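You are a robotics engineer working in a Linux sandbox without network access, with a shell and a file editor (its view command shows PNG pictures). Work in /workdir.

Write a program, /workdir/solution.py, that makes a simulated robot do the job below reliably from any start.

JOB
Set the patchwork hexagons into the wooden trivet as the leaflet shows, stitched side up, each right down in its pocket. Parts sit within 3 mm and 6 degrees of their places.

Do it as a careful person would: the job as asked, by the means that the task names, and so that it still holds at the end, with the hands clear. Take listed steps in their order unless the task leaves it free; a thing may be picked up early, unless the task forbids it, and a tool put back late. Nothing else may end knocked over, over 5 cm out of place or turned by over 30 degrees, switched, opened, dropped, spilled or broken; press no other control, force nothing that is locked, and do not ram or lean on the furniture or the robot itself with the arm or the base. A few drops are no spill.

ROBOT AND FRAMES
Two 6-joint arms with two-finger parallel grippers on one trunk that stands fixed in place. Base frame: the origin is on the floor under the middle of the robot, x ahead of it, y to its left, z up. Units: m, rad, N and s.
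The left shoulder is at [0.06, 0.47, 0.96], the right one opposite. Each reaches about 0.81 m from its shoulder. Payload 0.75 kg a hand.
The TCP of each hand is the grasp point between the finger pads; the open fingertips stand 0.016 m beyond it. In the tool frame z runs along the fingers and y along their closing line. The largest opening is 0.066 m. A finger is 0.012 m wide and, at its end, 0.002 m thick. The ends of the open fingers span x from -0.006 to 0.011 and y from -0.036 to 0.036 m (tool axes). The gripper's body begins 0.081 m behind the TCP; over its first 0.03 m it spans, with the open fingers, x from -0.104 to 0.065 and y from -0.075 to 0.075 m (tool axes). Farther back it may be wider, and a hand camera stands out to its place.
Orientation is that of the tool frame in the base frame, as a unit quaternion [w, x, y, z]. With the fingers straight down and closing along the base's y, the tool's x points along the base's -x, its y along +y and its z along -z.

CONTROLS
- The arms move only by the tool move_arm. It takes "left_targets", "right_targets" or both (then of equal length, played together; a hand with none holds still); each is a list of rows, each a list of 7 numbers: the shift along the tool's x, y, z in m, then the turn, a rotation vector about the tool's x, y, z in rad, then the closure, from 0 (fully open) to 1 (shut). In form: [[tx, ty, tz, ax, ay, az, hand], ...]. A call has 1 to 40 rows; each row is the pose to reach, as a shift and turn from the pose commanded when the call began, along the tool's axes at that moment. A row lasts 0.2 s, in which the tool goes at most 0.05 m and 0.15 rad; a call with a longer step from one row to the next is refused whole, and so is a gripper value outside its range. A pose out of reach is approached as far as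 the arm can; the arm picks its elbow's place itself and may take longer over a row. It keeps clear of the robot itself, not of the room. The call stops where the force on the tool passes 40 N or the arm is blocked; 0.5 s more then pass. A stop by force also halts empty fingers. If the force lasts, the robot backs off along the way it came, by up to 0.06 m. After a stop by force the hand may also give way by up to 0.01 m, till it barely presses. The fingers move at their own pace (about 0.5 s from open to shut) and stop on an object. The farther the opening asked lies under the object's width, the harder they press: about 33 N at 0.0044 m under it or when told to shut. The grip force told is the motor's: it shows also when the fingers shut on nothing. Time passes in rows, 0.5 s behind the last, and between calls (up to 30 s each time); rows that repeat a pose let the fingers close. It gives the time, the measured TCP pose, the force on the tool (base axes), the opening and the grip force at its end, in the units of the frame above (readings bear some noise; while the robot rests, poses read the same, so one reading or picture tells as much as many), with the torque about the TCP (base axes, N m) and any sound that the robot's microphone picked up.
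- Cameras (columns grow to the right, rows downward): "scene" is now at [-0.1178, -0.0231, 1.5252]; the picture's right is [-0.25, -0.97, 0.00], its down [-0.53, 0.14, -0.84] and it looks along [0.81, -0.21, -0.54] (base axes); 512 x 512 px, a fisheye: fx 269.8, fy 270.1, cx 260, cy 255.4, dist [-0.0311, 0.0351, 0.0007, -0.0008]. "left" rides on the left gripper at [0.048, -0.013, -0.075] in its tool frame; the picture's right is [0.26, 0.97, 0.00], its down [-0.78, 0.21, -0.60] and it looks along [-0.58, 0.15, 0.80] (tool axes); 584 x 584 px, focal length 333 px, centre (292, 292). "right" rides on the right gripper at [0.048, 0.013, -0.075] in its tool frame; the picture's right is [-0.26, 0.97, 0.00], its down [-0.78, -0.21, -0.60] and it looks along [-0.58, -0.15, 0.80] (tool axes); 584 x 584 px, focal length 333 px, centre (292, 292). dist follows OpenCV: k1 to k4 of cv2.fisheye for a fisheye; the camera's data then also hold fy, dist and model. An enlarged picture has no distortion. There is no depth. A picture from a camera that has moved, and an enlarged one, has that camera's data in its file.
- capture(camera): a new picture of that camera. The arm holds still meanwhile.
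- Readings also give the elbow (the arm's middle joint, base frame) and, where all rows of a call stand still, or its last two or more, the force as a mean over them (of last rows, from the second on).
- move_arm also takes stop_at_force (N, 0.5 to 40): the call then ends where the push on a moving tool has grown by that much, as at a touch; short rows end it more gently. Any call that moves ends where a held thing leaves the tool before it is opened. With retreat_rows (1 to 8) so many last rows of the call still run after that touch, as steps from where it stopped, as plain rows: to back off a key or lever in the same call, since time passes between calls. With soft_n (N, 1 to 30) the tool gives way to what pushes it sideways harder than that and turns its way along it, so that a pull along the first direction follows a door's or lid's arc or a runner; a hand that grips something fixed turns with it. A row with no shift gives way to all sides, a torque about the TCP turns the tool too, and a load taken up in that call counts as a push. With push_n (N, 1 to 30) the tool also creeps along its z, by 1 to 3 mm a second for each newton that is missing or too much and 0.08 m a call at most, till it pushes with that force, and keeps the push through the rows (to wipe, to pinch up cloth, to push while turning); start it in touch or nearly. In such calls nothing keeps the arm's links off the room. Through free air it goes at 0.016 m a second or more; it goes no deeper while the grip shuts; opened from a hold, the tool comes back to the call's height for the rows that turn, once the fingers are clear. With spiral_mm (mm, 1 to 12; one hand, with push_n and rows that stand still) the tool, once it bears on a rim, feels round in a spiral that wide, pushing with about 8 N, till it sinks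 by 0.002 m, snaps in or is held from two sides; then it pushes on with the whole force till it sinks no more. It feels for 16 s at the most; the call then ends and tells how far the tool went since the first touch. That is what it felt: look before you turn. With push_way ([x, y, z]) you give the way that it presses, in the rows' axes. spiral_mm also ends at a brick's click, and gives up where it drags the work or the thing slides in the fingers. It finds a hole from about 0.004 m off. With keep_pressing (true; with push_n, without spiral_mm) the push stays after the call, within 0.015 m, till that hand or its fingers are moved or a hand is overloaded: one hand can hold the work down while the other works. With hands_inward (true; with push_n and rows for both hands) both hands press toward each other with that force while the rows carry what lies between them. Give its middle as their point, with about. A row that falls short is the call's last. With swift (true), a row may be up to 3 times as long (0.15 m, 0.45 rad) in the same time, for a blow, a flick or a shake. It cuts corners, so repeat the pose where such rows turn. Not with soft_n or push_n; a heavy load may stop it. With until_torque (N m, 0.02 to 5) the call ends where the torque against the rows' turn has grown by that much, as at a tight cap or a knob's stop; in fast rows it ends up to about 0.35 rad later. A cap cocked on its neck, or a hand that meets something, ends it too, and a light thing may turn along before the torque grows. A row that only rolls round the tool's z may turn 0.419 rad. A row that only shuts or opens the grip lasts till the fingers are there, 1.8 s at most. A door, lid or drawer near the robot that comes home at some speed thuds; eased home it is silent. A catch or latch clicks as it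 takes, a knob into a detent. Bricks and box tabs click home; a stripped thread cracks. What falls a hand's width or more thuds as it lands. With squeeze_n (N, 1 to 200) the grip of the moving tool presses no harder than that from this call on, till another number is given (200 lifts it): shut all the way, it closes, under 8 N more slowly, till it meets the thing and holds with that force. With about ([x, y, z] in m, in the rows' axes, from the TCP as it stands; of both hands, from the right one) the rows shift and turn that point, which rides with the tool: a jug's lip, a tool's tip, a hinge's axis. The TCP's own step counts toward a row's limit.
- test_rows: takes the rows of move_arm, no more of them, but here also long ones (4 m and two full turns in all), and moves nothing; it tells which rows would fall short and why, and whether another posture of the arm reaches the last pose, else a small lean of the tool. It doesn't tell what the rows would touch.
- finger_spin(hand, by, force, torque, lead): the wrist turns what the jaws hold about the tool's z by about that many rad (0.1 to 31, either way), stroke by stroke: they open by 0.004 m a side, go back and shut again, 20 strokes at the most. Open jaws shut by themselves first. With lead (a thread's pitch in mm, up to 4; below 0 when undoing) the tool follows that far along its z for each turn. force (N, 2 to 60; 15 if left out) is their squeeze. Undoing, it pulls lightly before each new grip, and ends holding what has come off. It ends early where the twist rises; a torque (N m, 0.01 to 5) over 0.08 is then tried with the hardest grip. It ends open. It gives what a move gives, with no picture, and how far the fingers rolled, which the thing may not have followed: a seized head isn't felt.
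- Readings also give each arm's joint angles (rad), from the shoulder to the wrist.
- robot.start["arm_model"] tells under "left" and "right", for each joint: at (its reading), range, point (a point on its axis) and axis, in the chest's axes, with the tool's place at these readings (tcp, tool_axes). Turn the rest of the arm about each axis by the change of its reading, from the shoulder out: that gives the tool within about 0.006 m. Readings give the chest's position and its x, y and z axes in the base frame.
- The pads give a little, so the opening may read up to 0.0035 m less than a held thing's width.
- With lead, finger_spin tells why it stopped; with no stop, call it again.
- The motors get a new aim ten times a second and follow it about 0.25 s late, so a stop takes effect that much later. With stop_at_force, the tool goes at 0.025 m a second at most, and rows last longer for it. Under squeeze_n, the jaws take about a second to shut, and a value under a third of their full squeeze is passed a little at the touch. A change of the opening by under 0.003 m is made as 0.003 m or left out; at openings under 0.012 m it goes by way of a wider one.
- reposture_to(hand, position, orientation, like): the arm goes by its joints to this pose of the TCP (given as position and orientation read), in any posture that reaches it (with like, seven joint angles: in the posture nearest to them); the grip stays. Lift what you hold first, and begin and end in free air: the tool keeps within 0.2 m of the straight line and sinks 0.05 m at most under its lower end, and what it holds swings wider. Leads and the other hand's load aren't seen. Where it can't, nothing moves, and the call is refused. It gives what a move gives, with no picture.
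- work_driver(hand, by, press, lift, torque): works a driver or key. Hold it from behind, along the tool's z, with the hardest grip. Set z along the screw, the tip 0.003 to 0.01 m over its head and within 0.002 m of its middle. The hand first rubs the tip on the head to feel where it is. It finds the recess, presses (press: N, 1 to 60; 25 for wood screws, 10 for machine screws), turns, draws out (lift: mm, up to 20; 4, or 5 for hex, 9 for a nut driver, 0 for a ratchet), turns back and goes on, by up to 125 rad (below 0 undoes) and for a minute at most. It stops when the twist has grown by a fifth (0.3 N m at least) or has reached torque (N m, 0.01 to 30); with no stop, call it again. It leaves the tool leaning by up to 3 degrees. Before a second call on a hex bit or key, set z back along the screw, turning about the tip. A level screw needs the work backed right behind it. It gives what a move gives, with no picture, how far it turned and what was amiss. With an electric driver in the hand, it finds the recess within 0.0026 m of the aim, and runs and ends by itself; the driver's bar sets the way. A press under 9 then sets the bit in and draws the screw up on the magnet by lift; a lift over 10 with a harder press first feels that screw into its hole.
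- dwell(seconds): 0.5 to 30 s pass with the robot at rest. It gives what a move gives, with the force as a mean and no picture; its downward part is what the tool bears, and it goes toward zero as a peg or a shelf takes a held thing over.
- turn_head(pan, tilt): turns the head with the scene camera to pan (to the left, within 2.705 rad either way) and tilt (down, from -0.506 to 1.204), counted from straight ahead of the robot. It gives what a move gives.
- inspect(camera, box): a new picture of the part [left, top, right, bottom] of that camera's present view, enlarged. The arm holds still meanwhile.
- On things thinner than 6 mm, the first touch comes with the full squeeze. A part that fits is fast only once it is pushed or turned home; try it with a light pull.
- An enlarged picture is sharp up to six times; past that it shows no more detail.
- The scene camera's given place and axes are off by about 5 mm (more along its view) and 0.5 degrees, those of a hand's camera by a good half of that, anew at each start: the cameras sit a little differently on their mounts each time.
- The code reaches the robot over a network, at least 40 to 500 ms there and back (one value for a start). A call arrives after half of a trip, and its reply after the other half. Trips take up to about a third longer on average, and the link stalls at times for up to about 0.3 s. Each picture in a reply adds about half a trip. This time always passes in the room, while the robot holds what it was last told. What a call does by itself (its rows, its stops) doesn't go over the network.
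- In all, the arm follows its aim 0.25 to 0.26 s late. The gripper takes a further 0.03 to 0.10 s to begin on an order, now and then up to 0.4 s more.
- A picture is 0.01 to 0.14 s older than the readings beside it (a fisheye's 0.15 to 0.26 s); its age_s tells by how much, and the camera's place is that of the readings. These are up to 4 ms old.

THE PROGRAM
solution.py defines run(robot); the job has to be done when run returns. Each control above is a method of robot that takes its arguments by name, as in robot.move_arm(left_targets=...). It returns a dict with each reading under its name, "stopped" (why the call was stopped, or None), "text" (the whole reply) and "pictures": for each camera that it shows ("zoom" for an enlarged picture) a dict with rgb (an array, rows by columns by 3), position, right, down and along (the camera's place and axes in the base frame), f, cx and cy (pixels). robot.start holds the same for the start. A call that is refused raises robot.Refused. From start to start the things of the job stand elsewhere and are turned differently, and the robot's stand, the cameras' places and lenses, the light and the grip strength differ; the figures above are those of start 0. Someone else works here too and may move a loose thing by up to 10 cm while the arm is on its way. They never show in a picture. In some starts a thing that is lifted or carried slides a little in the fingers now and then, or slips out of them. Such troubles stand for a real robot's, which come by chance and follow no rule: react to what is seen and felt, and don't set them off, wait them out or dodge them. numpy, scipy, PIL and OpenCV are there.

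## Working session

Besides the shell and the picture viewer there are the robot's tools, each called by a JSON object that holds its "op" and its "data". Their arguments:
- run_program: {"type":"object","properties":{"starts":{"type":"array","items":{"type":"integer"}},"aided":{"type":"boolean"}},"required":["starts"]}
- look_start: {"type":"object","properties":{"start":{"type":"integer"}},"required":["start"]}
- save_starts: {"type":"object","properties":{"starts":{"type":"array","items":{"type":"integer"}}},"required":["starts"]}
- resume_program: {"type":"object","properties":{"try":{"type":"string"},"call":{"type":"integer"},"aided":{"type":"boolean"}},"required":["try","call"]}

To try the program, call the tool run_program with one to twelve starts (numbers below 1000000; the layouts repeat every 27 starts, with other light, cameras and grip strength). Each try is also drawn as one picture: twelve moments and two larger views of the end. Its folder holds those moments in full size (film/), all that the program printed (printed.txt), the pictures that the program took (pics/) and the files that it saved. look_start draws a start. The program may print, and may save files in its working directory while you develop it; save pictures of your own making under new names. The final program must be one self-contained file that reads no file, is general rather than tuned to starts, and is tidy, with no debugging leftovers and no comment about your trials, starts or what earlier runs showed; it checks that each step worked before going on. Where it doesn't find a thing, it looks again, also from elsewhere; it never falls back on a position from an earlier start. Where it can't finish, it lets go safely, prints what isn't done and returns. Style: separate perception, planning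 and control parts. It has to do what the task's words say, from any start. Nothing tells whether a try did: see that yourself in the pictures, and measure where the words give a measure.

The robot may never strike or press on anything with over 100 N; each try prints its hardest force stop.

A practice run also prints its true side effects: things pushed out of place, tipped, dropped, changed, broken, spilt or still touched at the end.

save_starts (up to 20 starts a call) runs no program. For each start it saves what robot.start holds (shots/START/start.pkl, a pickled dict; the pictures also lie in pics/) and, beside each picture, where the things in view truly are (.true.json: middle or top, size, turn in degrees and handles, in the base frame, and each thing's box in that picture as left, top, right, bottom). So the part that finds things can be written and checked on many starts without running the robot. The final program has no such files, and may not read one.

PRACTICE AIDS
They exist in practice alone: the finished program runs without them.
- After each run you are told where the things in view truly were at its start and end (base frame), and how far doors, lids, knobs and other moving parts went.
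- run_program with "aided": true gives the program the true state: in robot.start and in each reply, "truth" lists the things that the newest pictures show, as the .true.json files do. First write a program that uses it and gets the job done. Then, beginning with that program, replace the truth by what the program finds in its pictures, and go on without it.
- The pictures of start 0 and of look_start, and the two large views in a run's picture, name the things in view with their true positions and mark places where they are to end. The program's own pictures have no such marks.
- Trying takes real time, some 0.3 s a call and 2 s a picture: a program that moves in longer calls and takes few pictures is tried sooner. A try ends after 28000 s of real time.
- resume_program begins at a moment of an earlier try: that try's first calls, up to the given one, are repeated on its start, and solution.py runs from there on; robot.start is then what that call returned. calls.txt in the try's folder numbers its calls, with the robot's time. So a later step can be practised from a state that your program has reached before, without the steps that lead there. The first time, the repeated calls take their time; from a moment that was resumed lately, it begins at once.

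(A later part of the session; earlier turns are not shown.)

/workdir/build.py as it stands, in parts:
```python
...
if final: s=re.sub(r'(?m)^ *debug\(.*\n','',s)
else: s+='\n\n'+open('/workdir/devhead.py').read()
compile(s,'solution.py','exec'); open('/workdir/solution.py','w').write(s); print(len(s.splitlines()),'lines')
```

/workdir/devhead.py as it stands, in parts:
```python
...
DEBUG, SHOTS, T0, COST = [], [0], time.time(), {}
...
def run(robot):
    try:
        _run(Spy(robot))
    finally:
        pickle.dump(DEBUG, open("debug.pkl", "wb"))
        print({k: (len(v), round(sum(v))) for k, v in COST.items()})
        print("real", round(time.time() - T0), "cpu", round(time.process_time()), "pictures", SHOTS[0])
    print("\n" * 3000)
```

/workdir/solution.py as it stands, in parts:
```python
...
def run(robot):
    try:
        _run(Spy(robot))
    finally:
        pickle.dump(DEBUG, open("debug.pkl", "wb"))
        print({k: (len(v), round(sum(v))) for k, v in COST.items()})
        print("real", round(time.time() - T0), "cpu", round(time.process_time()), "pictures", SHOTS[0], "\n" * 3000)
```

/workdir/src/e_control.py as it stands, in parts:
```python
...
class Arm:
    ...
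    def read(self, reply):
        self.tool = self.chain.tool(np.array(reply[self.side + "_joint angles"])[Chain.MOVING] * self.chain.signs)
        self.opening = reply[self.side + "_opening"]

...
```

{"op": "run_program", "data": {"starts": [1,4,5,8,12,15,19,23,24,2,10,17]}}

```text
start 1: the program crashed; ended at 386 s after 287 calls; force stops 0; side effects: none; picture: runs/011_start1/film.png
truly, at the start (base frame, m): trivet base middle [0.576, -0.057, 0.756], turned -90.0 degrees; yellow hexagon middle [0.611, 0.13, 0.756], turned 118.0 degrees; yellow hexagon middle [0.694, 0.13, 0.756], turned 105.0 degrees; red hexagon middle [0.568, -0.329, 0.756], turned 122.0 degrees; red hexagon middle [0.723, -0.233, 0.756], turned -48.0 degrees; pink hexagon middle [0.651, -0.329, 0.756], turned 91.0 degrees; pink hexagon middle [0.527, 0.13, 0.756], turned 103.0 degrees; blue hexagon middle [0.66, 0.234, 0.756], turned -8.0 degrees; blue hexagon middle [0.384, -0.16, 0.754], turned 75.0 degrees; blue hexagon middle [0.407, 0.163, 0.756], turned 5.0 degrees; blue hexagon middle [0.526, -0.244, 0.756], turned 99.0 degrees; green hexagon middle [0.569, 0.215, 0.756], turned 138.0 degrees; green hexagon middle [0.464, -0.329, 0.756], turned 68.0 degrees; green hexagon middle [0.486, 0.215, 0.756], turned 127.0 degrees; green hexagon middle [0.61, -0.244, 0.756], turned 97.0 degrees; trivet parts board middle [0.568, -0.057, 0.744], turned -90.0 degrees
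truly, at the end (base frame, m): trivet base middle [0.582, -0.058, 0.756], turned -90.0 degrees; yellow hexagon middle [0.545, -0.058, 0.766], turned 90.0 degrees; yellow hexagon middle [0.594, -0.058, 0.766], turned 151.0 degrees; red hexagon middle [0.569, -0.101, 0.766], turned 150.0 degrees; red hexagon middle [0.569, -0.015, 0.766], turned -30.0 degrees; pink hexagon middle [0.494, -0.059, 0.766], turned 90.0 degrees; pink hexagon middle [0.644, -0.058, 0.766], turned 90.0 degrees; blue hexagon middle [0.519, -0.015, 0.766], turned -30.0 degrees; blue hexagon middle [0.621, -0.101, 0.771], turned 34.0 degrees; blue hexagon middle [0.407, 0.163, 0.756], turned 5.0 degrees; blue hexagon middle [0.519, -0.102, 0.766], turned 90.0 degrees; green hexagon middle [0.569, 0.215, 0.756], turned 138.0 degrees; green hexagon middle [0.464, -0.329, 0.756], turned 68.0 degrees; green hexagon middle [0.486, 0.215, 0.756], turned 127.0 degrees; green hexagon middle [0.61, -0.244, 0.756], turned 97.0 degrees; trivet parts board middle [0.568, -0.057, 0.744], turned -90.0 degrees









































































































































































































































































































































































































































































































































































































































































































































































































































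Traceback (most recent call last):
  File "solution.py", line 1314, in run
    _run(Spy(robot))
    ~~~~^^^^^^^^^^^^
  File "solution.py", line 1290, in run
    Job(robot).run()
    ~~~~~~~~~~~~~~^^
  File "solution.py", line 997, in run
    move = self.approach(move)
  File "solution.py", line 1124, in approach
    if trivet is not None and self.press_if_nearly_in(arm, move, source, trivet):
                              ~~~~~~~~~~~~~~~~~~~~~~~^^^^^^^^^^^^^^^^^^^^^^^^^^^
  File "solution.py", line 1283, in press_if_nearly_in
    arm.go(down[0], opening=PRESS_OPENING)
    ~~~~~~^^^^^^^^^^^^^^^^^^^^^^^^^^^^^^^^
  File "solution.py", line 904, in go
    return self.follow(path, opening, touching)
           ~~~~~~~~~~~^^^^^^^^^^^^^^^^^^^^^^^^^
  File "solution.py", line 886, in follow
    arrived = self.send(aims + [aims[-1], self.aims_for(joints)], opening)
  File "solution.py", line 868, in send
    reply = self.robot.move_arm(**{self.side + "_targets": rows}, squeeze_n=SQUEEZE)
  File "solution.py", line 1304, in call
    t0 = time.time(); reply = getattr(self._r, name)(**kw); self.calls += 1; COST.setdefault(name, []).append(time.time() - t0)
                              ~~~~~~~~~~~~~~~~~~~~~~^^^^^^
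Refused: row 4 steps farther than a row can; nothing moved

start 4: the program ran to its end; ended at 278 s after 171 calls; force stops 0; side effects: none; picture: runs/011_start4/film.png
truly, at the start (base frame, m): trivet base middle [0.523, 0.09, 0.756], turned -89.0 degrees; yellow hexagon middle [0.555, 0.278, 0.756], turned 119.0 degrees; yellow hexagon middle [0.638, 0.278, 0.756], turned 105.0 degrees; red hexagon middle [0.518, -0.182, 0.756], turned 123.0 degrees; red hexagon middle [0.648, -0.113, 0.756], turned -91.0 degrees; pink hexagon middle [0.601, -0.181, 0.756], turned 91.0 degrees; pink hexagon middle [0.471, 0.277, 0.756], turned 104.0 degrees; blue hexagon middle [0.619, 0.358, 0.756], turned 2.0 degrees; blue hexagon middle [0.341, -0.008, 0.755], turned -7.0 degrees; blue hexagon middle [0.348, 0.34, 0.756], turned 171.0 degrees; blue hexagon middle [0.453, -0.093, 0.756], turned 48.0 degrees; green hexagon middle [0.489, 0.397, 0.756], turned -104.0 degrees; green hexagon middle [0.377, -0.19, 0.756], turned -171.0 degrees; green hexagon middle [0.381, 0.408, 0.756], turned 173.0 degrees; green hexagon middle [0.559, -0.096, 0.756], turned 98.0 degrees; trivet parts board middle [0.515, 0.09, 0.744], turned -89.0 degrees
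truly, at the end (base frame, m): trivet base middle [0.525, 0.093, 0.756], turned -89.0 degrees; yellow hexagon middle [0.487, 0.093, 0.766], turned 91.0 degrees; yellow hexagon middle [0.537, 0.093, 0.766], turned 90.0 degrees; red hexagon middle [0.513, 0.049, 0.766], turned 150.0 degrees; red hexagon middle [0.512, 0.136, 0.766], turned -90.0 degrees; pink hexagon middle [0.438, 0.092, 0.766], turned 150.0 degrees; pink hexagon middle [0.471, 0.277, 0.756], turned 104.0 degrees; blue hexagon middle [0.62, 0.358, 0.756], turned 2.0 degrees; blue hexagon middle [0.341, -0.008, 0.755], turned -7.0 degrees; blue hexagon middle [0.348, 0.341, 0.756], turned 171.0 degrees; blue hexagon middle [0.453, -0.092, 0.756], turned 48.0 degrees; green hexagon middle [0.489, 0.397, 0.756], turned -104.0 degrees; green hexagon middle [0.377, -0.19, 0.756], turned -171.0 degrees; green hexagon middle [0.381, 0.408, 0.756], turned 173.0 degrees; green hexagon middle [0.559, -0.096, 0.756], turned 98.0 degrees; red napkin middle [0.645, 0.524, 0.762], its own corners [[0.556, 0.609, 0.759], [0.555, 0.444, 0.744], [0.724, 0.444, 0.771], [0.72, 0.609, 0.779]], 42% lying open

start 5: the program crashed; ended at 129 s after 96 calls; force stops 0; side effects: none; picture: runs/011_start5/film.png
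truly, at the start (base frame, m): trivet base middle [0.57, 0.05, 0.756], turned -90.0 degrees; yellow hexagon middle [0.604, 0.237, 0.756], turned 118.0 degrees; yellow hexagon middle [0.687, 0.237, 0.756], turned 105.0 degrees; red hexagon middle [0.562, -0.222, 0.756], turned 123.0 degrees; red hexagon middle [0.676, -0.126, 0.756], turned -92.0 degrees; pink hexagon middle [0.657, -0.234, 0.756], turned -4.0 degrees; pink hexagon middle [0.52, 0.237, 0.756], turned 103.0 degrees; blue hexagon middle [0.645, 0.322, 0.756], turned 107.0 degrees; blue hexagon middle [0.389, -0.132, 0.756], turned 137.0 degrees; blue hexagon middle [0.437, 0.237, 0.756], turned 136.0 degrees; blue hexagon middle [0.52, -0.137, 0.756], turned 100.0 degrees; green hexagon middle [0.562, 0.322, 0.756], turned 138.0 degrees; green hexagon middle [0.448, -0.354, 0.749], turned 60.0 degrees; green hexagon middle [0.471, 0.329, 0.756], turned -5.0 degrees; green hexagon middle [0.604, -0.137, 0.756], turned 98.0 degrees; trivet parts board middle [0.562, 0.05, 0.744], turned -90.0 degrees
truly, at the end (base frame, m): trivet base middle [0.575, 0.048, 0.756], turned -91.0 degrees; yellow hexagon middle [0.537, 0.049, 0.766], turned 89.0 degrees; yellow hexagon middle [0.587, 0.047, 0.766], turned 89.0 degrees; red hexagon middle [0.562, 0.004, 0.766], turned -150.0 degrees; red hexagon middle [0.676, -0.126, 0.756], turned -92.0 degrees; pink hexagon middle [0.657, -0.234, 0.756], turned -4.0 degrees; pink hexagon middle [0.52, 0.237, 0.756], turned 103.0 degrees; blue hexagon middle [0.645, 0.322, 0.756], turned 107.0 degrees; blue hexagon middle [0.389, -0.132, 0.756], turned 137.0 degrees; blue hexagon middle [0.437, 0.237, 0.756], turned 136.0 degrees; blue hexagon middle [0.52, -0.137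, 0.756], turned 100.0 degrees; green hexagon middle [0.562, 0.322, 0.756], turned 138.0 degrees; green hexagon middle [0.448, -0.354, 0.749], turned 60.0 degrees; green hexagon middle [0.471, 0.329, 0.756], turned -5.0 degrees; green hexagon middle [0.604, -0.137, 0.756], turned 98.0 degrees; trivet parts board middle [0.562, 0.05, 0.744], turned -90.0 degrees














































































































































































































































































































































































































































































































































































































































































































































































Traceback (most recent call last):
  File "solution.py", line 1314, in run
    _run(Spy(robot))
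    ~~~~^^^^^^^^^^^^
  File "solution.py", line 1290, in run
    Job(robot).run()
    ~~~~~~~~~~~~~~^^
  File "solution.py", line 998, in run
    if move is not None and self.take(move):
                            ~~~~~~~~~^^^^^^
  File "solution.py", line 1145, in take
    if not self.close_in(arm, move):
           ~~~~~~~~~~~~~^^^^^^^^^^^
  File "solution.py", line 1170, in close_in
    if not arm.go(shifted(aim, 0, 0, 0.03) @ move.hold, shifted(aim, 0, 0, 0.017) @ move.hold):
           ~~~~~~^^^^^^^^^^^^^^^^^^^^^^^^^^^^^^^^^^^^^^^^^^^^^^^^^^^^^^^^^^^^^^^^^^^^^^^^^^^^^
  File "solution.py", line 904, in go
    return self.follow(path, opening, touching)
           ~~~~~~~~~~~^^^^^^^^^^^^^^^^^^^^^^^^^
  File "solution.py", line 886, in follow
    arrived = self.send(aims + [aims[-1], self.aims_for(joints)], opening)
  File "solution.py", line 868, in send
    reply = self.robot.move_arm(**{self.side + "_targets": rows}, squeeze_n=SQUEEZE)
  File "solution.py", line 1304, in call
    t0 = time.time(); reply = getattr(self._r, name)(**kw); self.calls += 1; COST.setdefault(name, []).append(time.time() - t0)
                              ~~~~~~~~~~~~~~~~~~~~~~^^^^^^
Refused: row 1 steps farther than a row can; nothing moved

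start 8: the program ran to its end; ended at 701 s after 478 calls; force stops 0; side effects: none; picture: runs/011_start8/film.png
truly, at the start (base frame, m): trivet base middle [0.567, 0.036, 0.756], turned -91.0 degrees; yellow hexagon middle [0.604, 0.223, 0.756], turned 117.0 degrees; yellow hexagon middle [0.716, 0.244, 0.756], turned -173.0 degrees; red hexagon middle [0.554, -0.236, 0.756], turned 122.0 degrees; red hexagon middle [0.681, -0.153, 0.756], turned 124.0 degrees; pink hexagon middle [0.642, -0.282, 0.756], turned 66.0 degrees; pink hexagon middle [0.52, 0.224, 0.756], turned 102.0 degrees; blue hexagon middle [0.661, 0.322, 0.756], turned 145.0 degrees; blue hexagon middle [0.41, -0.142, 0.756], turned -84.0 degrees; blue hexagon middle [0.43, 0.263, 0.756], turned -12.0 degrees; blue hexagon middle [0.514, -0.15, 0.756], turned 99.0 degrees; green hexagon middle [0.563, 0.308, 0.756], turned 137.0 degrees; green hexagon middle [0.462, -0.271, 0.756], turned -7.0 degrees; green hexagon middle [0.465, 0.356, 0.756], turned -30.0 degrees; green hexagon middle [0.598, -0.151, 0.756], turned 97.0 degrees; trivet parts board middle [0.559, 0.036, 0.744], turned -91.0 degrees
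truly, at the end (base frame, m): trivet base middle [0.572, 0.05, 0.756], turned -91.0 degrees; yellow hexagon middle [0.534, 0.05, 0.766], turned 89.0 degrees; yellow hexagon middle [0.584, 0.049, 0.766], turned 150.0 degrees; red hexagon middle [0.559, 0.007, 0.766], turned 149.0 degrees; red hexagon middle [0.56, 0.093, 0.766], turned 149.0 degrees; pink hexagon middle [0.634, 0.049, 0.766], turned 89.0 degrees; pink hexagon middle [0.484, 0.05, 0.766], turned 90.0 degrees; blue hexagon middle [0.51, 0.094, 0.766], turned 150.0 degrees; blue hexagon middle [0.609, 0.006, 0.766], turned -30.0 degrees; blue hexagon middle [0.61, 0.092, 0.766], turned -90.0 degrees; blue hexagon middle [0.509, 0.007, 0.766], turned 150.0 degrees; green hexagon middle [0.585, 0.136, 0.766], turned 149.0 degrees; green hexagon middle [0.584, -0.037, 0.766], turned 29.0 degrees; green hexagon middle [0.535, 0.137, 0.766], turned -30.0 degrees; green hexagon middle [0.534, -0.037, 0.766], turned 149.0 degrees

start 12: the program ran to its end; ended at 612 s after 451 calls; force stops 0; side effects: none; picture: runs/011_start12/film.png
truly, at the start (base frame, m): trivet base middle [0.52, 0.1, 0.756], turned -90.0 degrees; yellow hexagon middle [0.554, 0.287, 0.756], turned 118.0 degrees; yellow hexagon middle [0.65, 0.285, 0.756], turned -129.0 degrees; red hexagon middle [0.512, -0.172, 0.756], turned 123.0 degrees; red hexagon middle [0.665, -0.069, 0.756], turned 168.0 degrees; pink hexagon middle [0.615, -0.219, 0.756], turned 122.0 degrees; pink hexagon middle [0.47, 0.287, 0.756], turned 103.0 degrees; blue hexagon middle [0.595, 0.372, 0.756], turned 107.0 degrees; blue hexagon middle [0.356, -0.089, 0.756], turned -20.0 degrees; blue hexagon middle [0.387, 0.287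, 0.756], turned 136.0 degrees; blue hexagon middle [0.47, -0.087, 0.756], turned 100.0 degrees; green hexagon middle [0.512, 0.372, 0.756], turned 138.0 degrees; green hexagon middle [0.417, -0.289, 0.749], turned -9.0 degrees; green hexagon middle [0.429, 0.372, 0.756], turned 127.0 degrees; green hexagon middle [0.554, -0.087, 0.756], turned 98.0 degrees; trivet parts board middle [0.512, 0.1, 0.744], turned -90.0 degrees
truly, at the end (base frame, m): trivet base middle [0.523, 0.106, 0.756], turned -90.0 degrees; yellow hexagon middle [0.535, 0.106, 0.766], turned 91.0 degrees; yellow hexagon middle [0.485, 0.105, 0.766], turned -90.0 degrees; red hexagon middle [0.51, 0.063, 0.766], turned 151.0 degrees; red hexagon middle [0.509, 0.149, 0.766], turned -150.0 degrees; pink hexagon middle [0.435, 0.105, 0.766], turned 150.0 degrees; pink hexagon middle [0.585, 0.107, 0.766], turned 91.0 degrees; blue hexagon middle [0.559, 0.15, 0.766], turned 90.0 degrees; blue hexagon middle [0.56, 0.063, 0.766], turned -30.0 degrees; blue hexagon middle [0.459, 0.149, 0.766], turned 150.0 degrees; blue hexagon middle [0.46, 0.062, 0.766], turned 91.0 degrees; green hexagon middle [0.534, 0.192, 0.766], turned 150.0 degrees; green hexagon middle [0.535, 0.019, 0.766], turned 30.0 degrees; green hexagon middle [0.484, 0.192, 0.766], turned 90.0 degrees; green hexagon middle [0.485, 0.019, 0.766], turned 150.0 degrees; red napkin middle [0.645, 0.524, 0.762], its own corners [[0.556, 0.609, 0.759], [0.555, 0.444, 0.744], [0.724, 0.443, 0.771], [0.72, 0.609, 0.779]], 42% lying open

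start 15: the program ran to its end; ended at 799 s after 514 calls; force stops 0; side effects: none; picture: runs/011_start15/film.png
truly, at the start (base frame, m): trivet base middle [0.57, 0.0, 0.756], turned -90.0 degrees; yellow hexagon middle [0.604, 0.187, 0.756], turned 118.0 degrees; yellow hexagon middle [0.716, 0.174, 0.756], turned -41.0 degrees; red hexagon middle [0.562, -0.272, 0.756], turned 123.0 degrees; red hexagon middle [0.687, -0.187, 0.756], turned 124.0 degrees; pink hexagon middle [0.653, -0.419, 0.749], turned 3.0 degrees; pink hexagon middle [0.522, 0.162, 0.756], turned -178.0 degrees; blue hexagon middle [0.659, 0.287, 0.756], turned 51.0 degrees; blue hexagon middle [0.4, -0.21, 0.756], turned -151.0 degrees; blue hexagon middle [0.437, 0.187, 0.756], turned 136.0 degrees; blue hexagon middle [0.521, -0.177, 0.756], turned -147.0 degrees; green hexagon middle [0.562, 0.272, 0.756], turned 138.0 degrees; green hexagon middle [0.485, -0.376, 0.749], turned -168.0 degrees; green hexagon middle [0.474, 0.287, 0.756], turned -177.0 degrees; green hexagon middle [0.604, -0.187, 0.756], turned 98.0 degrees; trivet parts board middle [0.562, 0.0, 0.744], turned -90.0 degrees
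truly, at the end (base frame, m): trivet base middle [0.575, 0.01, 0.756], turned -91.0 degrees; yellow hexagon middle [0.537, 0.01, 0.766], turned 89.0 degrees; yellow hexagon middle [0.587, 0.01, 0.766], turned -31.0 degrees; red hexagon middle [0.563, 0.053, 0.766], turned -151.0 degrees; red hexagon middle [0.562, -0.033, 0.766], turned 149.0 degrees; pink hexagon middle [0.487, 0.011, 0.766], turned 89.0 degrees; pink hexagon middle [0.637, 0.009, 0.766], turned 149.0 degrees; blue hexagon middle [0.513, 0.054, 0.766], turned 29.0 degrees; blue hexagon middle [0.612, -0.035, 0.766], turned -91.0 degrees; blue hexagon middle [0.613, 0.052, 0.766], turned 89.0 degrees; blue hexagon middle [0.511, -0.033, 0.766], turned -151.0 degrees; green hexagon middle [0.539, 0.097, 0.766], turned 150.0 degrees; green hexagon middle [0.586, -0.078, 0.766], turned -151.0 degrees; green hexagon middle [0.589, 0.096, 0.766], turned 149.0 degrees; green hexagon middle [0.535, -0.076, 0.766], turned 149.0 degrees

start 19: the program ran to its end; ended at 902 s after 657 calls; force stops 0; side effects: none; picture: runs/011_start19/film.png
truly, at the start (base frame, m): trivet base middle [0.52, 0.05, 0.756], turned -90.0 degrees; yellow hexagon middle [0.554, 0.237, 0.756], turned 118.0 degrees; yellow hexagon middle [0.666, 0.219, 0.756], turned -20.0 degrees; red hexagon middle [0.512, -0.222, 0.756], turned 123.0 degrees; red hexagon middle [0.645, -0.123, 0.756], turned -18.0 degrees; pink hexagon middle [0.6, -0.354, 0.749], turned 57.0 degrees; pink hexagon middle [0.47, 0.237, 0.756], turned 103.0 degrees; blue hexagon middle [0.606, 0.344, 0.756], turned 163.0 degrees; blue hexagon middle [0.363, -0.148, 0.756], turned -101.0 degrees; blue hexagon middle [0.387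, 0.237, 0.756], turned 136.0 degrees; blue hexagon middle [0.47, -0.137, 0.756], turned 100.0 degrees; green hexagon middle [0.512, 0.322, 0.756], turned 138.0 degrees; green hexagon middle [0.425, -0.25, 0.756], turned -11.0 degrees; green hexagon middle [0.429, 0.322, 0.756], turned 127.0 degrees; green hexagon middle [0.554, -0.137, 0.756], turned 98.0 degrees; trivet parts board middle [0.512, 0.05, 0.744], turned -90.0 degrees
truly, at the end (base frame, m): trivet base middle [0.529, 0.057, 0.756], turned -89.0 degrees; yellow hexagon middle [0.541, 0.058, 0.766], turned 91.0 degrees; yellow hexagon middle [0.491, 0.056, 0.766], turned -29.0 degrees; red hexagon middle [0.517, 0.014, 0.766], turned 151.0 degrees; red hexagon middle [0.516, 0.1, 0.766], turned 31.0 degrees; pink hexagon middle [0.441, 0.056, 0.766], turned 151.0 degrees; pink hexagon middle [0.591, 0.059, 0.766], turned 31.0 degrees; blue hexagon middle [0.565, 0.101, 0.766], turned 151.0 degrees; blue hexagon middle [0.568, 0.015, 0.766], turned -89.0 degrees; blue hexagon middle [0.465, 0.1, 0.766], turned 151.0 degrees; blue hexagon middle [0.467, 0.012, 0.766], turned 151.0 degrees; green hexagon middle [0.539, 0.144, 0.766], turned 151.0 degrees; green hexagon middle [0.543, -0.03, 0.766], turned 31.0 degrees; green hexagon middle [0.489, 0.143, 0.766], turned 151.0 degrees; green hexagon middle [0.493, -0.03, 0.766], turned 91.0 degrees; red napkin middle [0.645, 0.474, 0.762], its own corners [[0.556, 0.56, 0.759], [0.555, 0.394, 0.744], [0.724, 0.394, 0.771], [0.72, 0.559, 0.779]], 42% lying open

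start 23: the program crashed; ended at 311 s after 211 calls; force stops 0; side effects: none; picture: runs/011_start23/film.png
truly, at the start (base frame, m): trivet base middle [0.528, 0.09, 0.756], turned -87.0 degrees; yellow hexagon middle [0.552, 0.278, 0.756], turned 121.0 degrees; yellow hexagon middle [0.635, 0.283, 0.756], turned 108.0 degrees; red hexagon middle [0.535, -0.182, 0.756], turned 126.0 degrees; red hexagon middle [0.655, -0.091, 0.756], turned 128.0 degrees; pink hexagon middle [0.633, -0.213, 0.756], turned 22.0 degrees; pink hexagon middle [0.468, 0.274, 0.756], turned 106.0 degrees; blue hexagon middle [0.608, 0.359, 0.756], turned 88.0 degrees; blue hexagon middle [0.389, -0.092, 0.756], turned 94.0 degrees; blue hexagon middle [0.385, 0.269, 0.756], turned 139.0 degrees; blue hexagon middle [0.488, -0.1, 0.756], turned 103.0 degrees; green hexagon middle [0.505, 0.361, 0.756], turned 141.0 degrees; green hexagon middle [0.426, -0.204, 0.756], turned 89.0 degrees; green hexagon middle [0.422, 0.356, 0.756], turned 130.0 degrees; green hexagon middle [0.572, -0.095, 0.756], turned 101.0 degrees; trivet parts board middle [0.52, 0.089, 0.744], turned -87.0 degrees
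truly, at the end (base frame, m): trivet base middle [0.532, 0.092, 0.756], turned -87.0 degrees; yellow hexagon middle [0.544, 0.093, 0.766], turned 93.0 degrees; yellow hexagon middle [0.494, 0.09, 0.766], turned 93.0 degrees; red hexagon middle [0.516, 0.135, 0.766], turned 153.0 degrees; red hexagon middle [0.522, 0.048, 0.766], turned 153.0 degrees; pink hexagon middle [0.446, 0.087, 0.771], turned 92.0 degrees; pink hexagon middle [0.468, 0.274, 0.756], turned 106.0 degrees; blue hexagon middle [0.609, 0.359, 0.756], turned 88.0 degrees; blue hexagon middle [0.389, -0.092, 0.756], turned 94.0 degrees; blue hexagon middle [0.385, 0.269, 0.756], turned 139.0 degrees; blue hexagon middle [0.489, -0.1, 0.756], turned 103.0 degrees; green hexagon middle [0.505, 0.361, 0.756], turned 141.0 degrees; green hexagon middle [0.426, -0.204, 0.756], turned 89.0 degrees; green hexagon middle [0.422, 0.356, 0.756], turned 130.0 degrees; green hexagon middle [0.573, -0.095, 0.756], turned 101.0 degrees; trivet parts board middle [0.52, 0.089, 0.744], turned -87.0 degrees










































































































































































































































































































































































































































































































































































































































































































































































































































































































































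Traceback (most recent call last):
  File "solution.py", line 1314, in run
    _run(Spy(robot))
    ~~~~^^^^^^^^^^^^
  File "solution.py", line 1290, in run
    Job(robot).run()
    ~~~~~~~~~~~~~~^^
  File "solution.py", line 1000, in run
    self.clear_hands()
    ~~~~~~~~~~~~~~~~^^
  File "solution.py", line 1014, in clear_hands
    arm.park()
    ~~~~~~~~^^
  File "solution.py", line 935, in park
    self.swing(pose(self.chain.base[:3, 3] + [0.22, 0.12 * outward, 0.04], turn(UP * 0.5 * outward) @ np.diag([-1, 1, -1])))
    ~~~~~~~~~~^^^^^^^^^^^^^^^^^^^^^^^^^^^^^^^^^^^^^^^^^^^^^^^^^^^^^^^^^^^^^^^^^^^^^^^^^^^^^^^^^^^^^^^^^^^^^^^^^^^^^^^^^^^^^^
  File "solution.py", line 920, in swing
    reply = self.robot.reposture_to(hand=self.side, position=aim[:3, 3].tolist(), like=like.tolist(),
  File "solution.py", line 1304, in call
    t0 = time.time(); reply = getattr(self._r, name)(**kw); self.calls += 1; COST.setdefault(name, []).append(time.time() - t0)
                              ~~~~~~~~~~~~~~~~~~~~~~^^^^^^
Refused: it found no way there; nothing moved

start 24: the program ran to its end; ended at 525 s after 403 calls; force stops 0; side effects: none; picture: runs/011_start24/film.png
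truly, at the start (base frame, m): trivet base middle [0.57, 0.05, 0.756], turned -90.0 degrees; yellow hexagon middle [0.604, 0.237, 0.756], turned 118.0 degrees; yellow hexagon middle [0.717, 0.229, 0.756], turned -139.0 degrees; red hexagon middle [0.562, -0.222, 0.756], turned 123.0 degrees; red hexagon middle [0.687, -0.137, 0.756], turned 124.0 degrees; pink hexagon middle [0.672, -0.288, 0.753], turned 46.0 degrees; pink hexagon middle [0.52, 0.237, 0.756], turned 103.0 degrees; blue hexagon middle [0.645, 0.322, 0.756], turned 107.0 degrees; blue hexagon middle [0.429, -0.134, 0.756], turned -45.0 degrees; blue hexagon middle [0.437, 0.237, 0.756], turned 136.0 degrees; blue hexagon middle [0.52, -0.137, 0.756], turned 100.0 degrees; green hexagon middle [0.562, 0.322, 0.756], turned 138.0 degrees; green hexagon middle [0.479, -0.222, 0.756], turned 98.0 degrees; green hexagon middle [0.483, 0.342, 0.756], turned 11.0 degrees; green hexagon middle [0.604, -0.137, 0.756], turned 98.0 degrees; trivet parts board middle [0.562, 0.05, 0.744], turned -90.0 degrees
truly, at the end (base frame, m): trivet base middle [0.566, 0.06, 0.756], turned -88.0 degrees; yellow hexagon middle [0.528, 0.058, 0.766], turned 92.0 degrees; yellow hexagon middle [0.578, 0.061, 0.766], turned -148.0 degrees; red hexagon middle [0.555, 0.017, 0.766], turned -148.0 degrees; red hexagon middle [0.552, 0.103, 0.766], turned 153.0 degrees; pink hexagon middle [0.478, 0.057, 0.766], turned 92.0 degrees; pink hexagon middle [0.628, 0.063, 0.766], turned 31.0 degrees; blue hexagon middle [0.501, 0.101, 0.766], turned 92.0 degrees; blue hexagon middle [0.605, 0.019, 0.766], turned -27.0 degrees; blue hexagon middle [0.602, 0.105, 0.766], turned 152.0 degrees; blue hexagon middle [0.505, 0.014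, 0.766], turned 92.0 degrees; green hexagon middle [0.575, 0.147, 0.766], turned 152.0 degrees; green hexagon middle [0.532, -0.028, 0.766], turned 92.0 degrees; green hexagon middle [0.524, 0.145, 0.766], turned -27.0 degrees; green hexagon middle [0.582, -0.026, 0.766], turned 92.0 degrees

start 2: the program ran to its end; ended at 515 s after 385 calls; force stops 0; side effects: none; picture: runs/011_start2/film.png
truly, at the start (base frame, m): trivet base middle [0.519, 0.046, 0.756], turned -90.0 degrees; yellow hexagon middle [0.553, 0.233, 0.756], turned 118.0 degrees; yellow hexagon middle [0.636, 0.233, 0.756], turned 105.0 degrees; red hexagon middle [0.51, -0.225, 0.756], turned 123.0 degrees; red hexagon middle [0.635, -0.141, 0.756], turned 124.0 degrees; pink hexagon middle [0.593, -0.226, 0.756], turned 91.0 degrees; pink hexagon middle [0.444, 0.225, 0.756], turned -174.0 degrees; blue hexagon middle [0.594, 0.318, 0.756], turned 107.0 degrees; blue hexagon middle [0.33, -0.072, 0.754], turned -113.0 degrees; blue hexagon middle [0.356, 0.221, 0.756], turned -115.0 degrees; blue hexagon middle [0.468, -0.14, 0.756], turned 99.0 degrees; green hexagon middle [0.511, 0.319, 0.756], turned 138.0 degrees; green hexagon middle [0.413, -0.246, 0.756], turned 124.0 degrees; green hexagon middle [0.424, 0.362, 0.756], turned -11.0 degrees; green hexagon middle [0.538, -0.147, 0.756], turned 3.0 degrees; trivet parts board middle [0.511, 0.047, 0.744], turned -90.0 degrees
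truly, at the end (base frame, m): trivet base middle [0.521, 0.053, 0.756], turned -90.0 degrees; yellow hexagon middle [0.532, 0.054, 0.766], turned 90.0 degrees; yellow hexagon middle [0.482, 0.054, 0.766], turned 90.0 degrees; red hexagon middle [0.507, 0.096, 0.766], turned -150.0 degrees; red hexagon middle [0.507, 0.01, 0.766], turned 150.0 degrees; pink hexagon middle [0.432, 0.054, 0.766], turned 150.0 degrees; pink hexagon middle [0.582, 0.054, 0.766], turned 150.0 degrees; blue hexagon middle [0.557, 0.097, 0.766], turned 90.0 degrees; blue hexagon middle [0.457, 0.097, 0.766], turned -90.0 degrees; blue hexagon middle [0.557, 0.01, 0.766], turned -150.0 degrees; blue hexagon middle [0.457, 0.01, 0.766], turned 90.0 degrees; green hexagon middle [0.533, 0.14, 0.766], turned 150.0 degrees; green hexagon middle [0.482, 0.14, 0.766], turned 150.0 degrees; green hexagon middle [0.482, -0.033, 0.766], turned -30.0 degrees; green hexagon middle [0.533, -0.033, 0.766], turned 30.0 degrees; red napkin middle [0.645, 0.474, 0.762], its own corners [[0.556, 0.559, 0.759], [0.555, 0.394, 0.744], [0.724, 0.394, 0.771], [0.72, 0.559, 0.779]], 42% lying open

start 10: the program ran to its end; ended at 533 s after 407 calls; force stops 0; side effects: none; picture: runs/011_start10/film.png
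truly, at the start (base frame, m): trivet base middle [0.52, 0.1, 0.756], turned -90.0 degrees; yellow hexagon middle [0.554, 0.287, 0.756], turned 118.0 degrees; yellow hexagon middle [0.637, 0.287, 0.756], turned 105.0 degrees; red hexagon middle [0.512, -0.172, 0.756], turned 123.0 degrees; red hexagon middle [0.649, -0.076, 0.756], turned 176.0 degrees; pink hexagon middle [0.605, -0.177, 0.756], turned -147.0 degrees; pink hexagon middle [0.47, 0.287, 0.756], turned 103.0 degrees; blue hexagon middle [0.595, 0.372, 0.756], turned 107.0 degrees; blue hexagon middle [0.364, -0.074, 0.756], turned -23.0 degrees; blue hexagon middle [0.387, 0.287, 0.756], turned 136.0 degrees; blue hexagon middle [0.47, -0.087, 0.756], turned 100.0 degrees; green hexagon middle [0.512, 0.372, 0.756], turned 138.0 degrees; green hexagon middle [0.523, -0.286, 0.749], turned -71.0 degrees; green hexagon middle [0.405, 0.387, 0.756], turned -119.0 degrees; green hexagon middle [0.539, -0.078, 0.756], turned -172.0 degrees; trivet parts board middle [0.512, 0.1, 0.744], turned -90.0 degrees
truly, at the end (base frame, m): trivet base middle [0.526, 0.096, 0.756], turned -90.0 degrees; yellow hexagon middle [0.538, 0.096, 0.766], turned 91.0 degrees; yellow hexagon middle [0.488, 0.097, 0.766], turned 90.0 degrees; red hexagon middle [0.513, 0.14, 0.766], turned 150.0 degrees; red hexagon middle [0.513, 0.053, 0.766], turned -150.0 degrees; pink hexagon middle [0.438, 0.096, 0.766], turned -90.0 degrees; pink hexagon middle [0.588, 0.097, 0.766], turned 29.0 degrees; blue hexagon middle [0.463, 0.14, 0.766], turned 90.0 degrees; blue hexagon middle [0.563, 0.14, 0.766], turned 30.0 degrees; blue hexagon middle [0.563, 0.053, 0.766], turned 90.0 degrees; blue hexagon middle [0.463, 0.053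, 0.766], turned 90.0 degrees; green hexagon middle [0.538, 0.183, 0.766], turned 150.0 degrees; green hexagon middle [0.538, 0.009, 0.766], turned -30.0 degrees; green hexagon middle [0.488, 0.183, 0.766], turned -150.0 degrees; green hexagon middle [0.488, 0.01, 0.766], turned -150.0 degrees; red napkin middle [0.645, 0.524, 0.762], its own corners [[0.556, 0.609, 0.759], [0.555, 0.444, 0.744], [0.724, 0.443, 0.771], [0.72, 0.609, 0.779]], 42% lying open

start 17: the program ran to its end; ended at 624 s after 463 calls; force stops 0; side effects: none; picture: runs/011_start17/film.png
truly, at the start (base frame, m): trivet base middle [0.52, 0.1, 0.756], turned -90.0 degrees; yellow hexagon middle [0.554, 0.287, 0.756], turned 118.0 degrees; yellow hexagon middle [0.637, 0.287, 0.756], turned 105.0 degrees; red hexagon middle [0.512, -0.172, 0.756], turned 123.0 degrees; red hexagon middle [0.637, -0.087, 0.756], turned 124.0 degrees; pink hexagon middle [0.541, -0.326, 0.749], turned -64.0 degrees; pink hexagon middle [0.47, 0.287, 0.756], turned 103.0 degrees; blue hexagon middle [0.595, 0.372, 0.756], turned 107.0 degrees; blue hexagon middle [0.338, -0.081, 0.756], turned 87.0 degrees; blue hexagon middle [0.367, 0.269, 0.756], turned 163.0 degrees; blue hexagon middle [0.47, -0.087, 0.756], turned 100.0 degrees; green hexagon middle [0.512, 0.372, 0.756], turned 138.0 degrees; green hexagon middle [0.422, -0.217, 0.756], turned -118.0 degrees; green hexagon middle [0.429, 0.372, 0.756], turned 127.0 degrees; green hexagon middle [0.554, -0.087, 0.756], turned 98.0 degrees; trivet parts board middle [0.512, 0.1, 0.744], turned -90.0 degrees
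truly, at the end (base frame, m): trivet base middle [0.529, 0.099, 0.756], turned -91.0 degrees; yellow hexagon middle [0.54, 0.099, 0.766], turned 89.0 degrees; yellow hexagon middle [0.49, 0.099, 0.766], turned 89.0 degrees; red hexagon middle [0.516, 0.142, 0.766], turned 149.0 degrees; red hexagon middle [0.515, 0.056, 0.766], turned 149.0 degrees; pink hexagon middle [0.591, 0.098, 0.766], turned 29.0 degrees; pink hexagon middle [0.44, 0.1, 0.766], turned 89.0 degrees; blue hexagon middle [0.466, 0.143, 0.766], turned 89.0 degrees; blue hexagon middle [0.465, 0.056, 0.766], turned 149.0 degrees; blue hexagon middle [0.564, 0.055, 0.766], turned 89.0 degrees; blue hexagon middle [0.566, 0.142, 0.766], turned 89.0 degrees; green hexagon middle [0.542, 0.185, 0.766], turned 89.0 degrees; green hexagon middle [0.539, 0.012, 0.766], turned -90.0 degrees; green hexagon middle [0.491, 0.186, 0.766], turned 90.0 degrees; green hexagon middle [0.489, 0.012, 0.766], turned 89.0 degrees; red napkin middle [0.645, 0.524, 0.762], its own corners [[0.556, 0.609, 0.759], [0.555, 0.444, 0.744], [0.724, 0.443, 0.771], [0.72, 0.609, 0.779]], 42% lying open
```

```bash
cd /workdir; for d in runs/011_*; do echo $d $(grep -v '^$' $d/printed.txt | tail -3 | grep -v reposture) $(for k in SEATED ASKEW UNSEAT PRESS REGRIP NOPIECE NOTRIVET STOP SOUND; do echo -n "$k=$(grep -c $k $d/printed.txt) "; done); done
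```

```text
runs/011_start10 Done: all hexagons sit in their pockets. real 3090 cpu 40 pictures 169 SEATED=14 ASKEW=0 UNSEAT=0 PRESS=0 REGRIP=3 NOPIECE=0 NOTRIVET=0 STOP=0 SOUND=0
runs/011_start12 Done: all hexagons sit in their pockets. real 3397 cpu 44 pictures 182 SEATED=14 ASKEW=4 UNSEAT=0 PRESS=3 REGRIP=7 NOPIECE=0 NOTRIVET=0 STOP=0 SOUND=0
runs/011_start15 Done: all hexagons sit in their pockets. real 4500 cpu 50 pictures 206 SEATED=14 ASKEW=1 UNSEAT=0 PRESS=1 REGRIP=9 NOPIECE=1 NOTRIVET=0 STOP=0 SOUND=0
runs/011_start17 Done: all hexagons sit in their pockets. real 3771 cpu 50 pictures 194 SEATED=14 ASKEW=0 UNSEAT=0 PRESS=0 REGRIP=4 NOPIECE=0 NOTRIVET=0 STOP=0 SOUND=0
runs/011_start19 Done: all hexagons sit in their pockets. real 5206 cpu 72 pictures 279 SEATED=14 ASKEW=3 UNSEAT=0 PRESS=3 REGRIP=5 NOPIECE=0 NOTRIVET=0 STOP=1 SOUND=0
runs/011_start2 Done: all hexagons sit in their pockets. real 2991 cpu 47 pictures 156 SEATED=16 ASKEW=0 UNSEAT=2 PRESS=2 REGRIP=3 NOPIECE=1 NOTRIVET=0 STOP=0 SOUND=0
runs/011_start24 Done: all hexagons sit in their pockets. real 3067 cpu 39 pictures 167 SEATED=14 ASKEW=0 UNSEAT=0 PRESS=0 REGRIP=4 NOPIECE=1 NOTRIVET=0 STOP=0 SOUND=0
runs/011_start4 Not done. Hexagons not set: pink, blue, blue, blue, blue, green, green, green, green real 1680 cpu 21 pictures 77 SEATED=5 ASKEW=0 UNSEAT=0 PRESS=0 REGRIP=0 NOPIECE=3 NOTRIVET=0 STOP=0 SOUND=0
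runs/011_start8 Done: all hexagons sit in their pockets. real 4023 cpu 52 pictures 195 SEATED=15 ASKEW=1 UNSEAT=1 PRESS=2 REGRIP=7 NOPIECE=2 NOTRIVET=0 STOP=0 SOUND=0
```

```bash
cd /workdir; python - <<'E'
s=open('devhead.py').read()
s=s.replace('''"pictures", SHOTS[0], "\\n" * 3000)''','''"pictures", SHOTS[0])
    print("\\n" * 3000)''')
open('devhead.py','w').write(s)
E
cat > lg.sh <<'E'
#!/bin/bash
# lg.sh RUN from to [exclude-pattern]
grep -v '^$' /workdir/runs/$1/printed.txt | awk -v a=$2 -v b=$3 '/^#/{n=substr($1,2)+0; if(n>=a&&n<=b) print}' | grep -v "${4:-tfit\|mount\| open }" | sed 's/  */ /g; s/side=//; s/miss=//; s/ stop=None//' | cut -c1-${W:-150}
E
chmod +x lg.sh; echo == 4; ./lg.sh 011_start4 56 77; echo == 5; ./lg.sh 011_start5 38 50
```

```text
== 4
#57 check worst=0.5155 low=0.5978
#57 survey tv=[0.495 0.094] yaw=0.5 q=0.6986 p=p1.27 b1.43 b1.31 b1.24~ b1.20~ g1.29 g1.27~ g1.16~ g1.11~ spots=167
#57 PLAN right lean=28.0 pocket=(-1.5, 0) cost=0.01 at=[ 0.582 -0.178 0.765] col=pink
#57 swing r t=224.8
#58 piece d=[ -3.8 3.8 -0.9 | -0.4 -0.4 -5.4] sc=0.8473 st=0.7025
#58 move r n=4 err=[ -1.2 0.3 -2.2 | -0.0 0.2 0.3] o=0.0659
#59 piece d=[ -0.5 -0.7 0.7 | -0.5 0.5 -0.1] sc=0.8406 st=0.806
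#59 move r n=2 err=[ -1.5 0.1 -1.0 | -0.0 0.3 0.1] o=0.0659
#59 move r n=2 err=[ -0.6 0.9 0.3 | 0.1 0.1 -0.1] o=0.0659
#59 straddle off=[-0.4 -1. 0.3]
#59 shut o=0.0452
#60 held slip=[ -0.6 -2.4 -0.4 | -0.3 -0.2 0.2] sc=0.8125 st=0.8161 heel=[ 0.2 0.4 -5.8]
#60 move r n=3 err=[ -1.8 3.0 -0.2 | 0.4 0.1 0.1] o=0.0452
#60 move r n=17 err=[ 0.1 -1.6 -1.8 | -0.2 0.4 -0.0] o=0.0452
#61 held slip=[ 0.0 0.1 -0.1 | -0.9 0.1 0.1] sc=0.7442 st=0.8374 heel=[ 0.1 0.4 -5.8]
#61 set [ 8.0 7.2 39.0 | -1.0 1.1 0.7] sight=[ 20.1 -7.1 -4.1 | -0.4 -0.8 -2.3]
#61 move r n=4 err=[ -1.8 0.7 0.2 | 0.0 -0.1 0.2] o=0.0452
#62 held slip=[ 0.0 0.0 -0.0 | 0.2 0.3 -0.1] sc=0.8122 st=0.8967 heel=[ 0.1 0.4 -5.8]
#62 set [ -0.7 -0.0 12.0 | 0.8 -0.2 0.1] sight=[ 20.6 -7.7 -4.5 | -0.1 -0.2 -2.3]
#62 move r n=12 err=[ -0.2 2.2 4.4 | 0.5 -0.3 0.1] o=0.0452
#63 held slip=[ 0.0 -0.0 0.1 | 0.0 -0.3 0.1] sc=0.8635 st=0.8692 heel=[ 0.1 0.5 -5.9]
#63 set [ 0.2 2.6 6.8 | 0.6 0.1 0.0] sight=[ 20.6 -7.5 -4.8 | -0.2 -0.1 -2.3]
#63 move r n=12 err=[ -0.2 1.4 4.4 | 0.3 -0.1 -0.1] o=0.0452
#64 held slip=[ -0.0 0.0 -0.1 | 0.1 0.2 -0.1] sc=0.8204 st=0.8867 heel=[ 0.1 0.4 -5.8]
#64 set [ -0.1 1.4 6.0 | 0.3 0.6 -0.1] sight=[ 20.7 -7.2 -4.7 | -0.2 -0.1 -2.4]
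#64 move r n=12 err=[ -1.5 1.0 1.6 | 0.1 -0.0 0.0] o=0.0452
#65 held slip=[ 0.0 -0.0 0.0 | -0.1 0.2 -0.1] sc=0.8417 st=0.8748 heel=[ 0.1 0.5 -5.8]
#65 set [ 0.8 0.2 5.5 | 0.0 0.3 0.1] sight=[ 21.2 -6.8 -4.8 | -0.2 -0.0 -2.6]
#65 move r n=4 err=[ 0.6 0.2 4.2 | 0.3 -0.2 -0.2] o=0.0659
#66 SEATED pocket=(-1.5, 0) [ 0.8 -0.1 -0.0 | -0.0 -0.0 0.1] sc=0.8479
#66 swing r t=264.8
#68 check worst=0.5935 low=0.3149
#68 survey tv=[0.496 0.095] yaw=0.3 q=0.6713 p=b1.44 b1.31 b1.25~ b1.18~ g1.29 g1.26~ g1.16~ g1.10~ spots=176
#71 check worst=0.6004 low=0.3018
#71 survey tv=[0.495 0.089] yaw=0.2 q=0.6734 p=b1.42 b1.26~ b1.25 b1.18~ g1.30~ g1.26 g1.16~ g1.03~ spots=174
#74 check worst=0.5914 low=0.3221
#74 survey tv=[0.5 0.102] yaw=0.1 q=0.6866 p=b1.41 b1.09~ b0.46~ g1.25 g1.12 g0.56~ g0.40~ spots=73
#77 check worst=0.5509 low=0.3035
#77 survey tv=[0.495 0.094] yaw=0.1 q=0.6088 p=p0.47~ b1.47 b1.37 b1.28~ b1.16~ g1.32 g1.28~ g1.12~ g1.09~ spots=173
== 5
#38 held slip=[ -0.0 0.0 0.0 | -0.0 -0.2 -0.0] sc=0.8009 st=0.9683 heel=[ 0.1 -0.1 -5. ]
#38 set [ 0.6 -0.3 4.9 | 0.6 0.1 0.1] sight=[ 4.1 -8.8 -6.2 | -3.1 -0.9 3.1]
#38 move r n=4 err=[ 1.0 2.5 4.9 | 0.4 -0.6 0.2] o=0.066
#39 SEATED pocket=(0, -1) [ -0.1 -0.4 -0.0 | -0.0 0.0 0.4] sc=0.7201
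#39 swing r t=124.1
#41 check worst=0.6784 low=0.5827
#41 survey tv=[0.56 0.05] yaw=-0.6 q=0.6666 p=r1.26 p1.32 p1.16 b1.44 b1.39 b1.33 b1.10~ g1.35 g1.27 g1.23 g1.03~ spots=107
#41 PLAN right lean=40.0 pocket=None cost=2.5189 at=[ 0.674 -0.124 0.765] col=red
#41 swing r t=129.0
#42 piece d=[ 0.9 0.7 0.8 | -2.8 0.2 2.4] sc=0.8576 st=0.923
```

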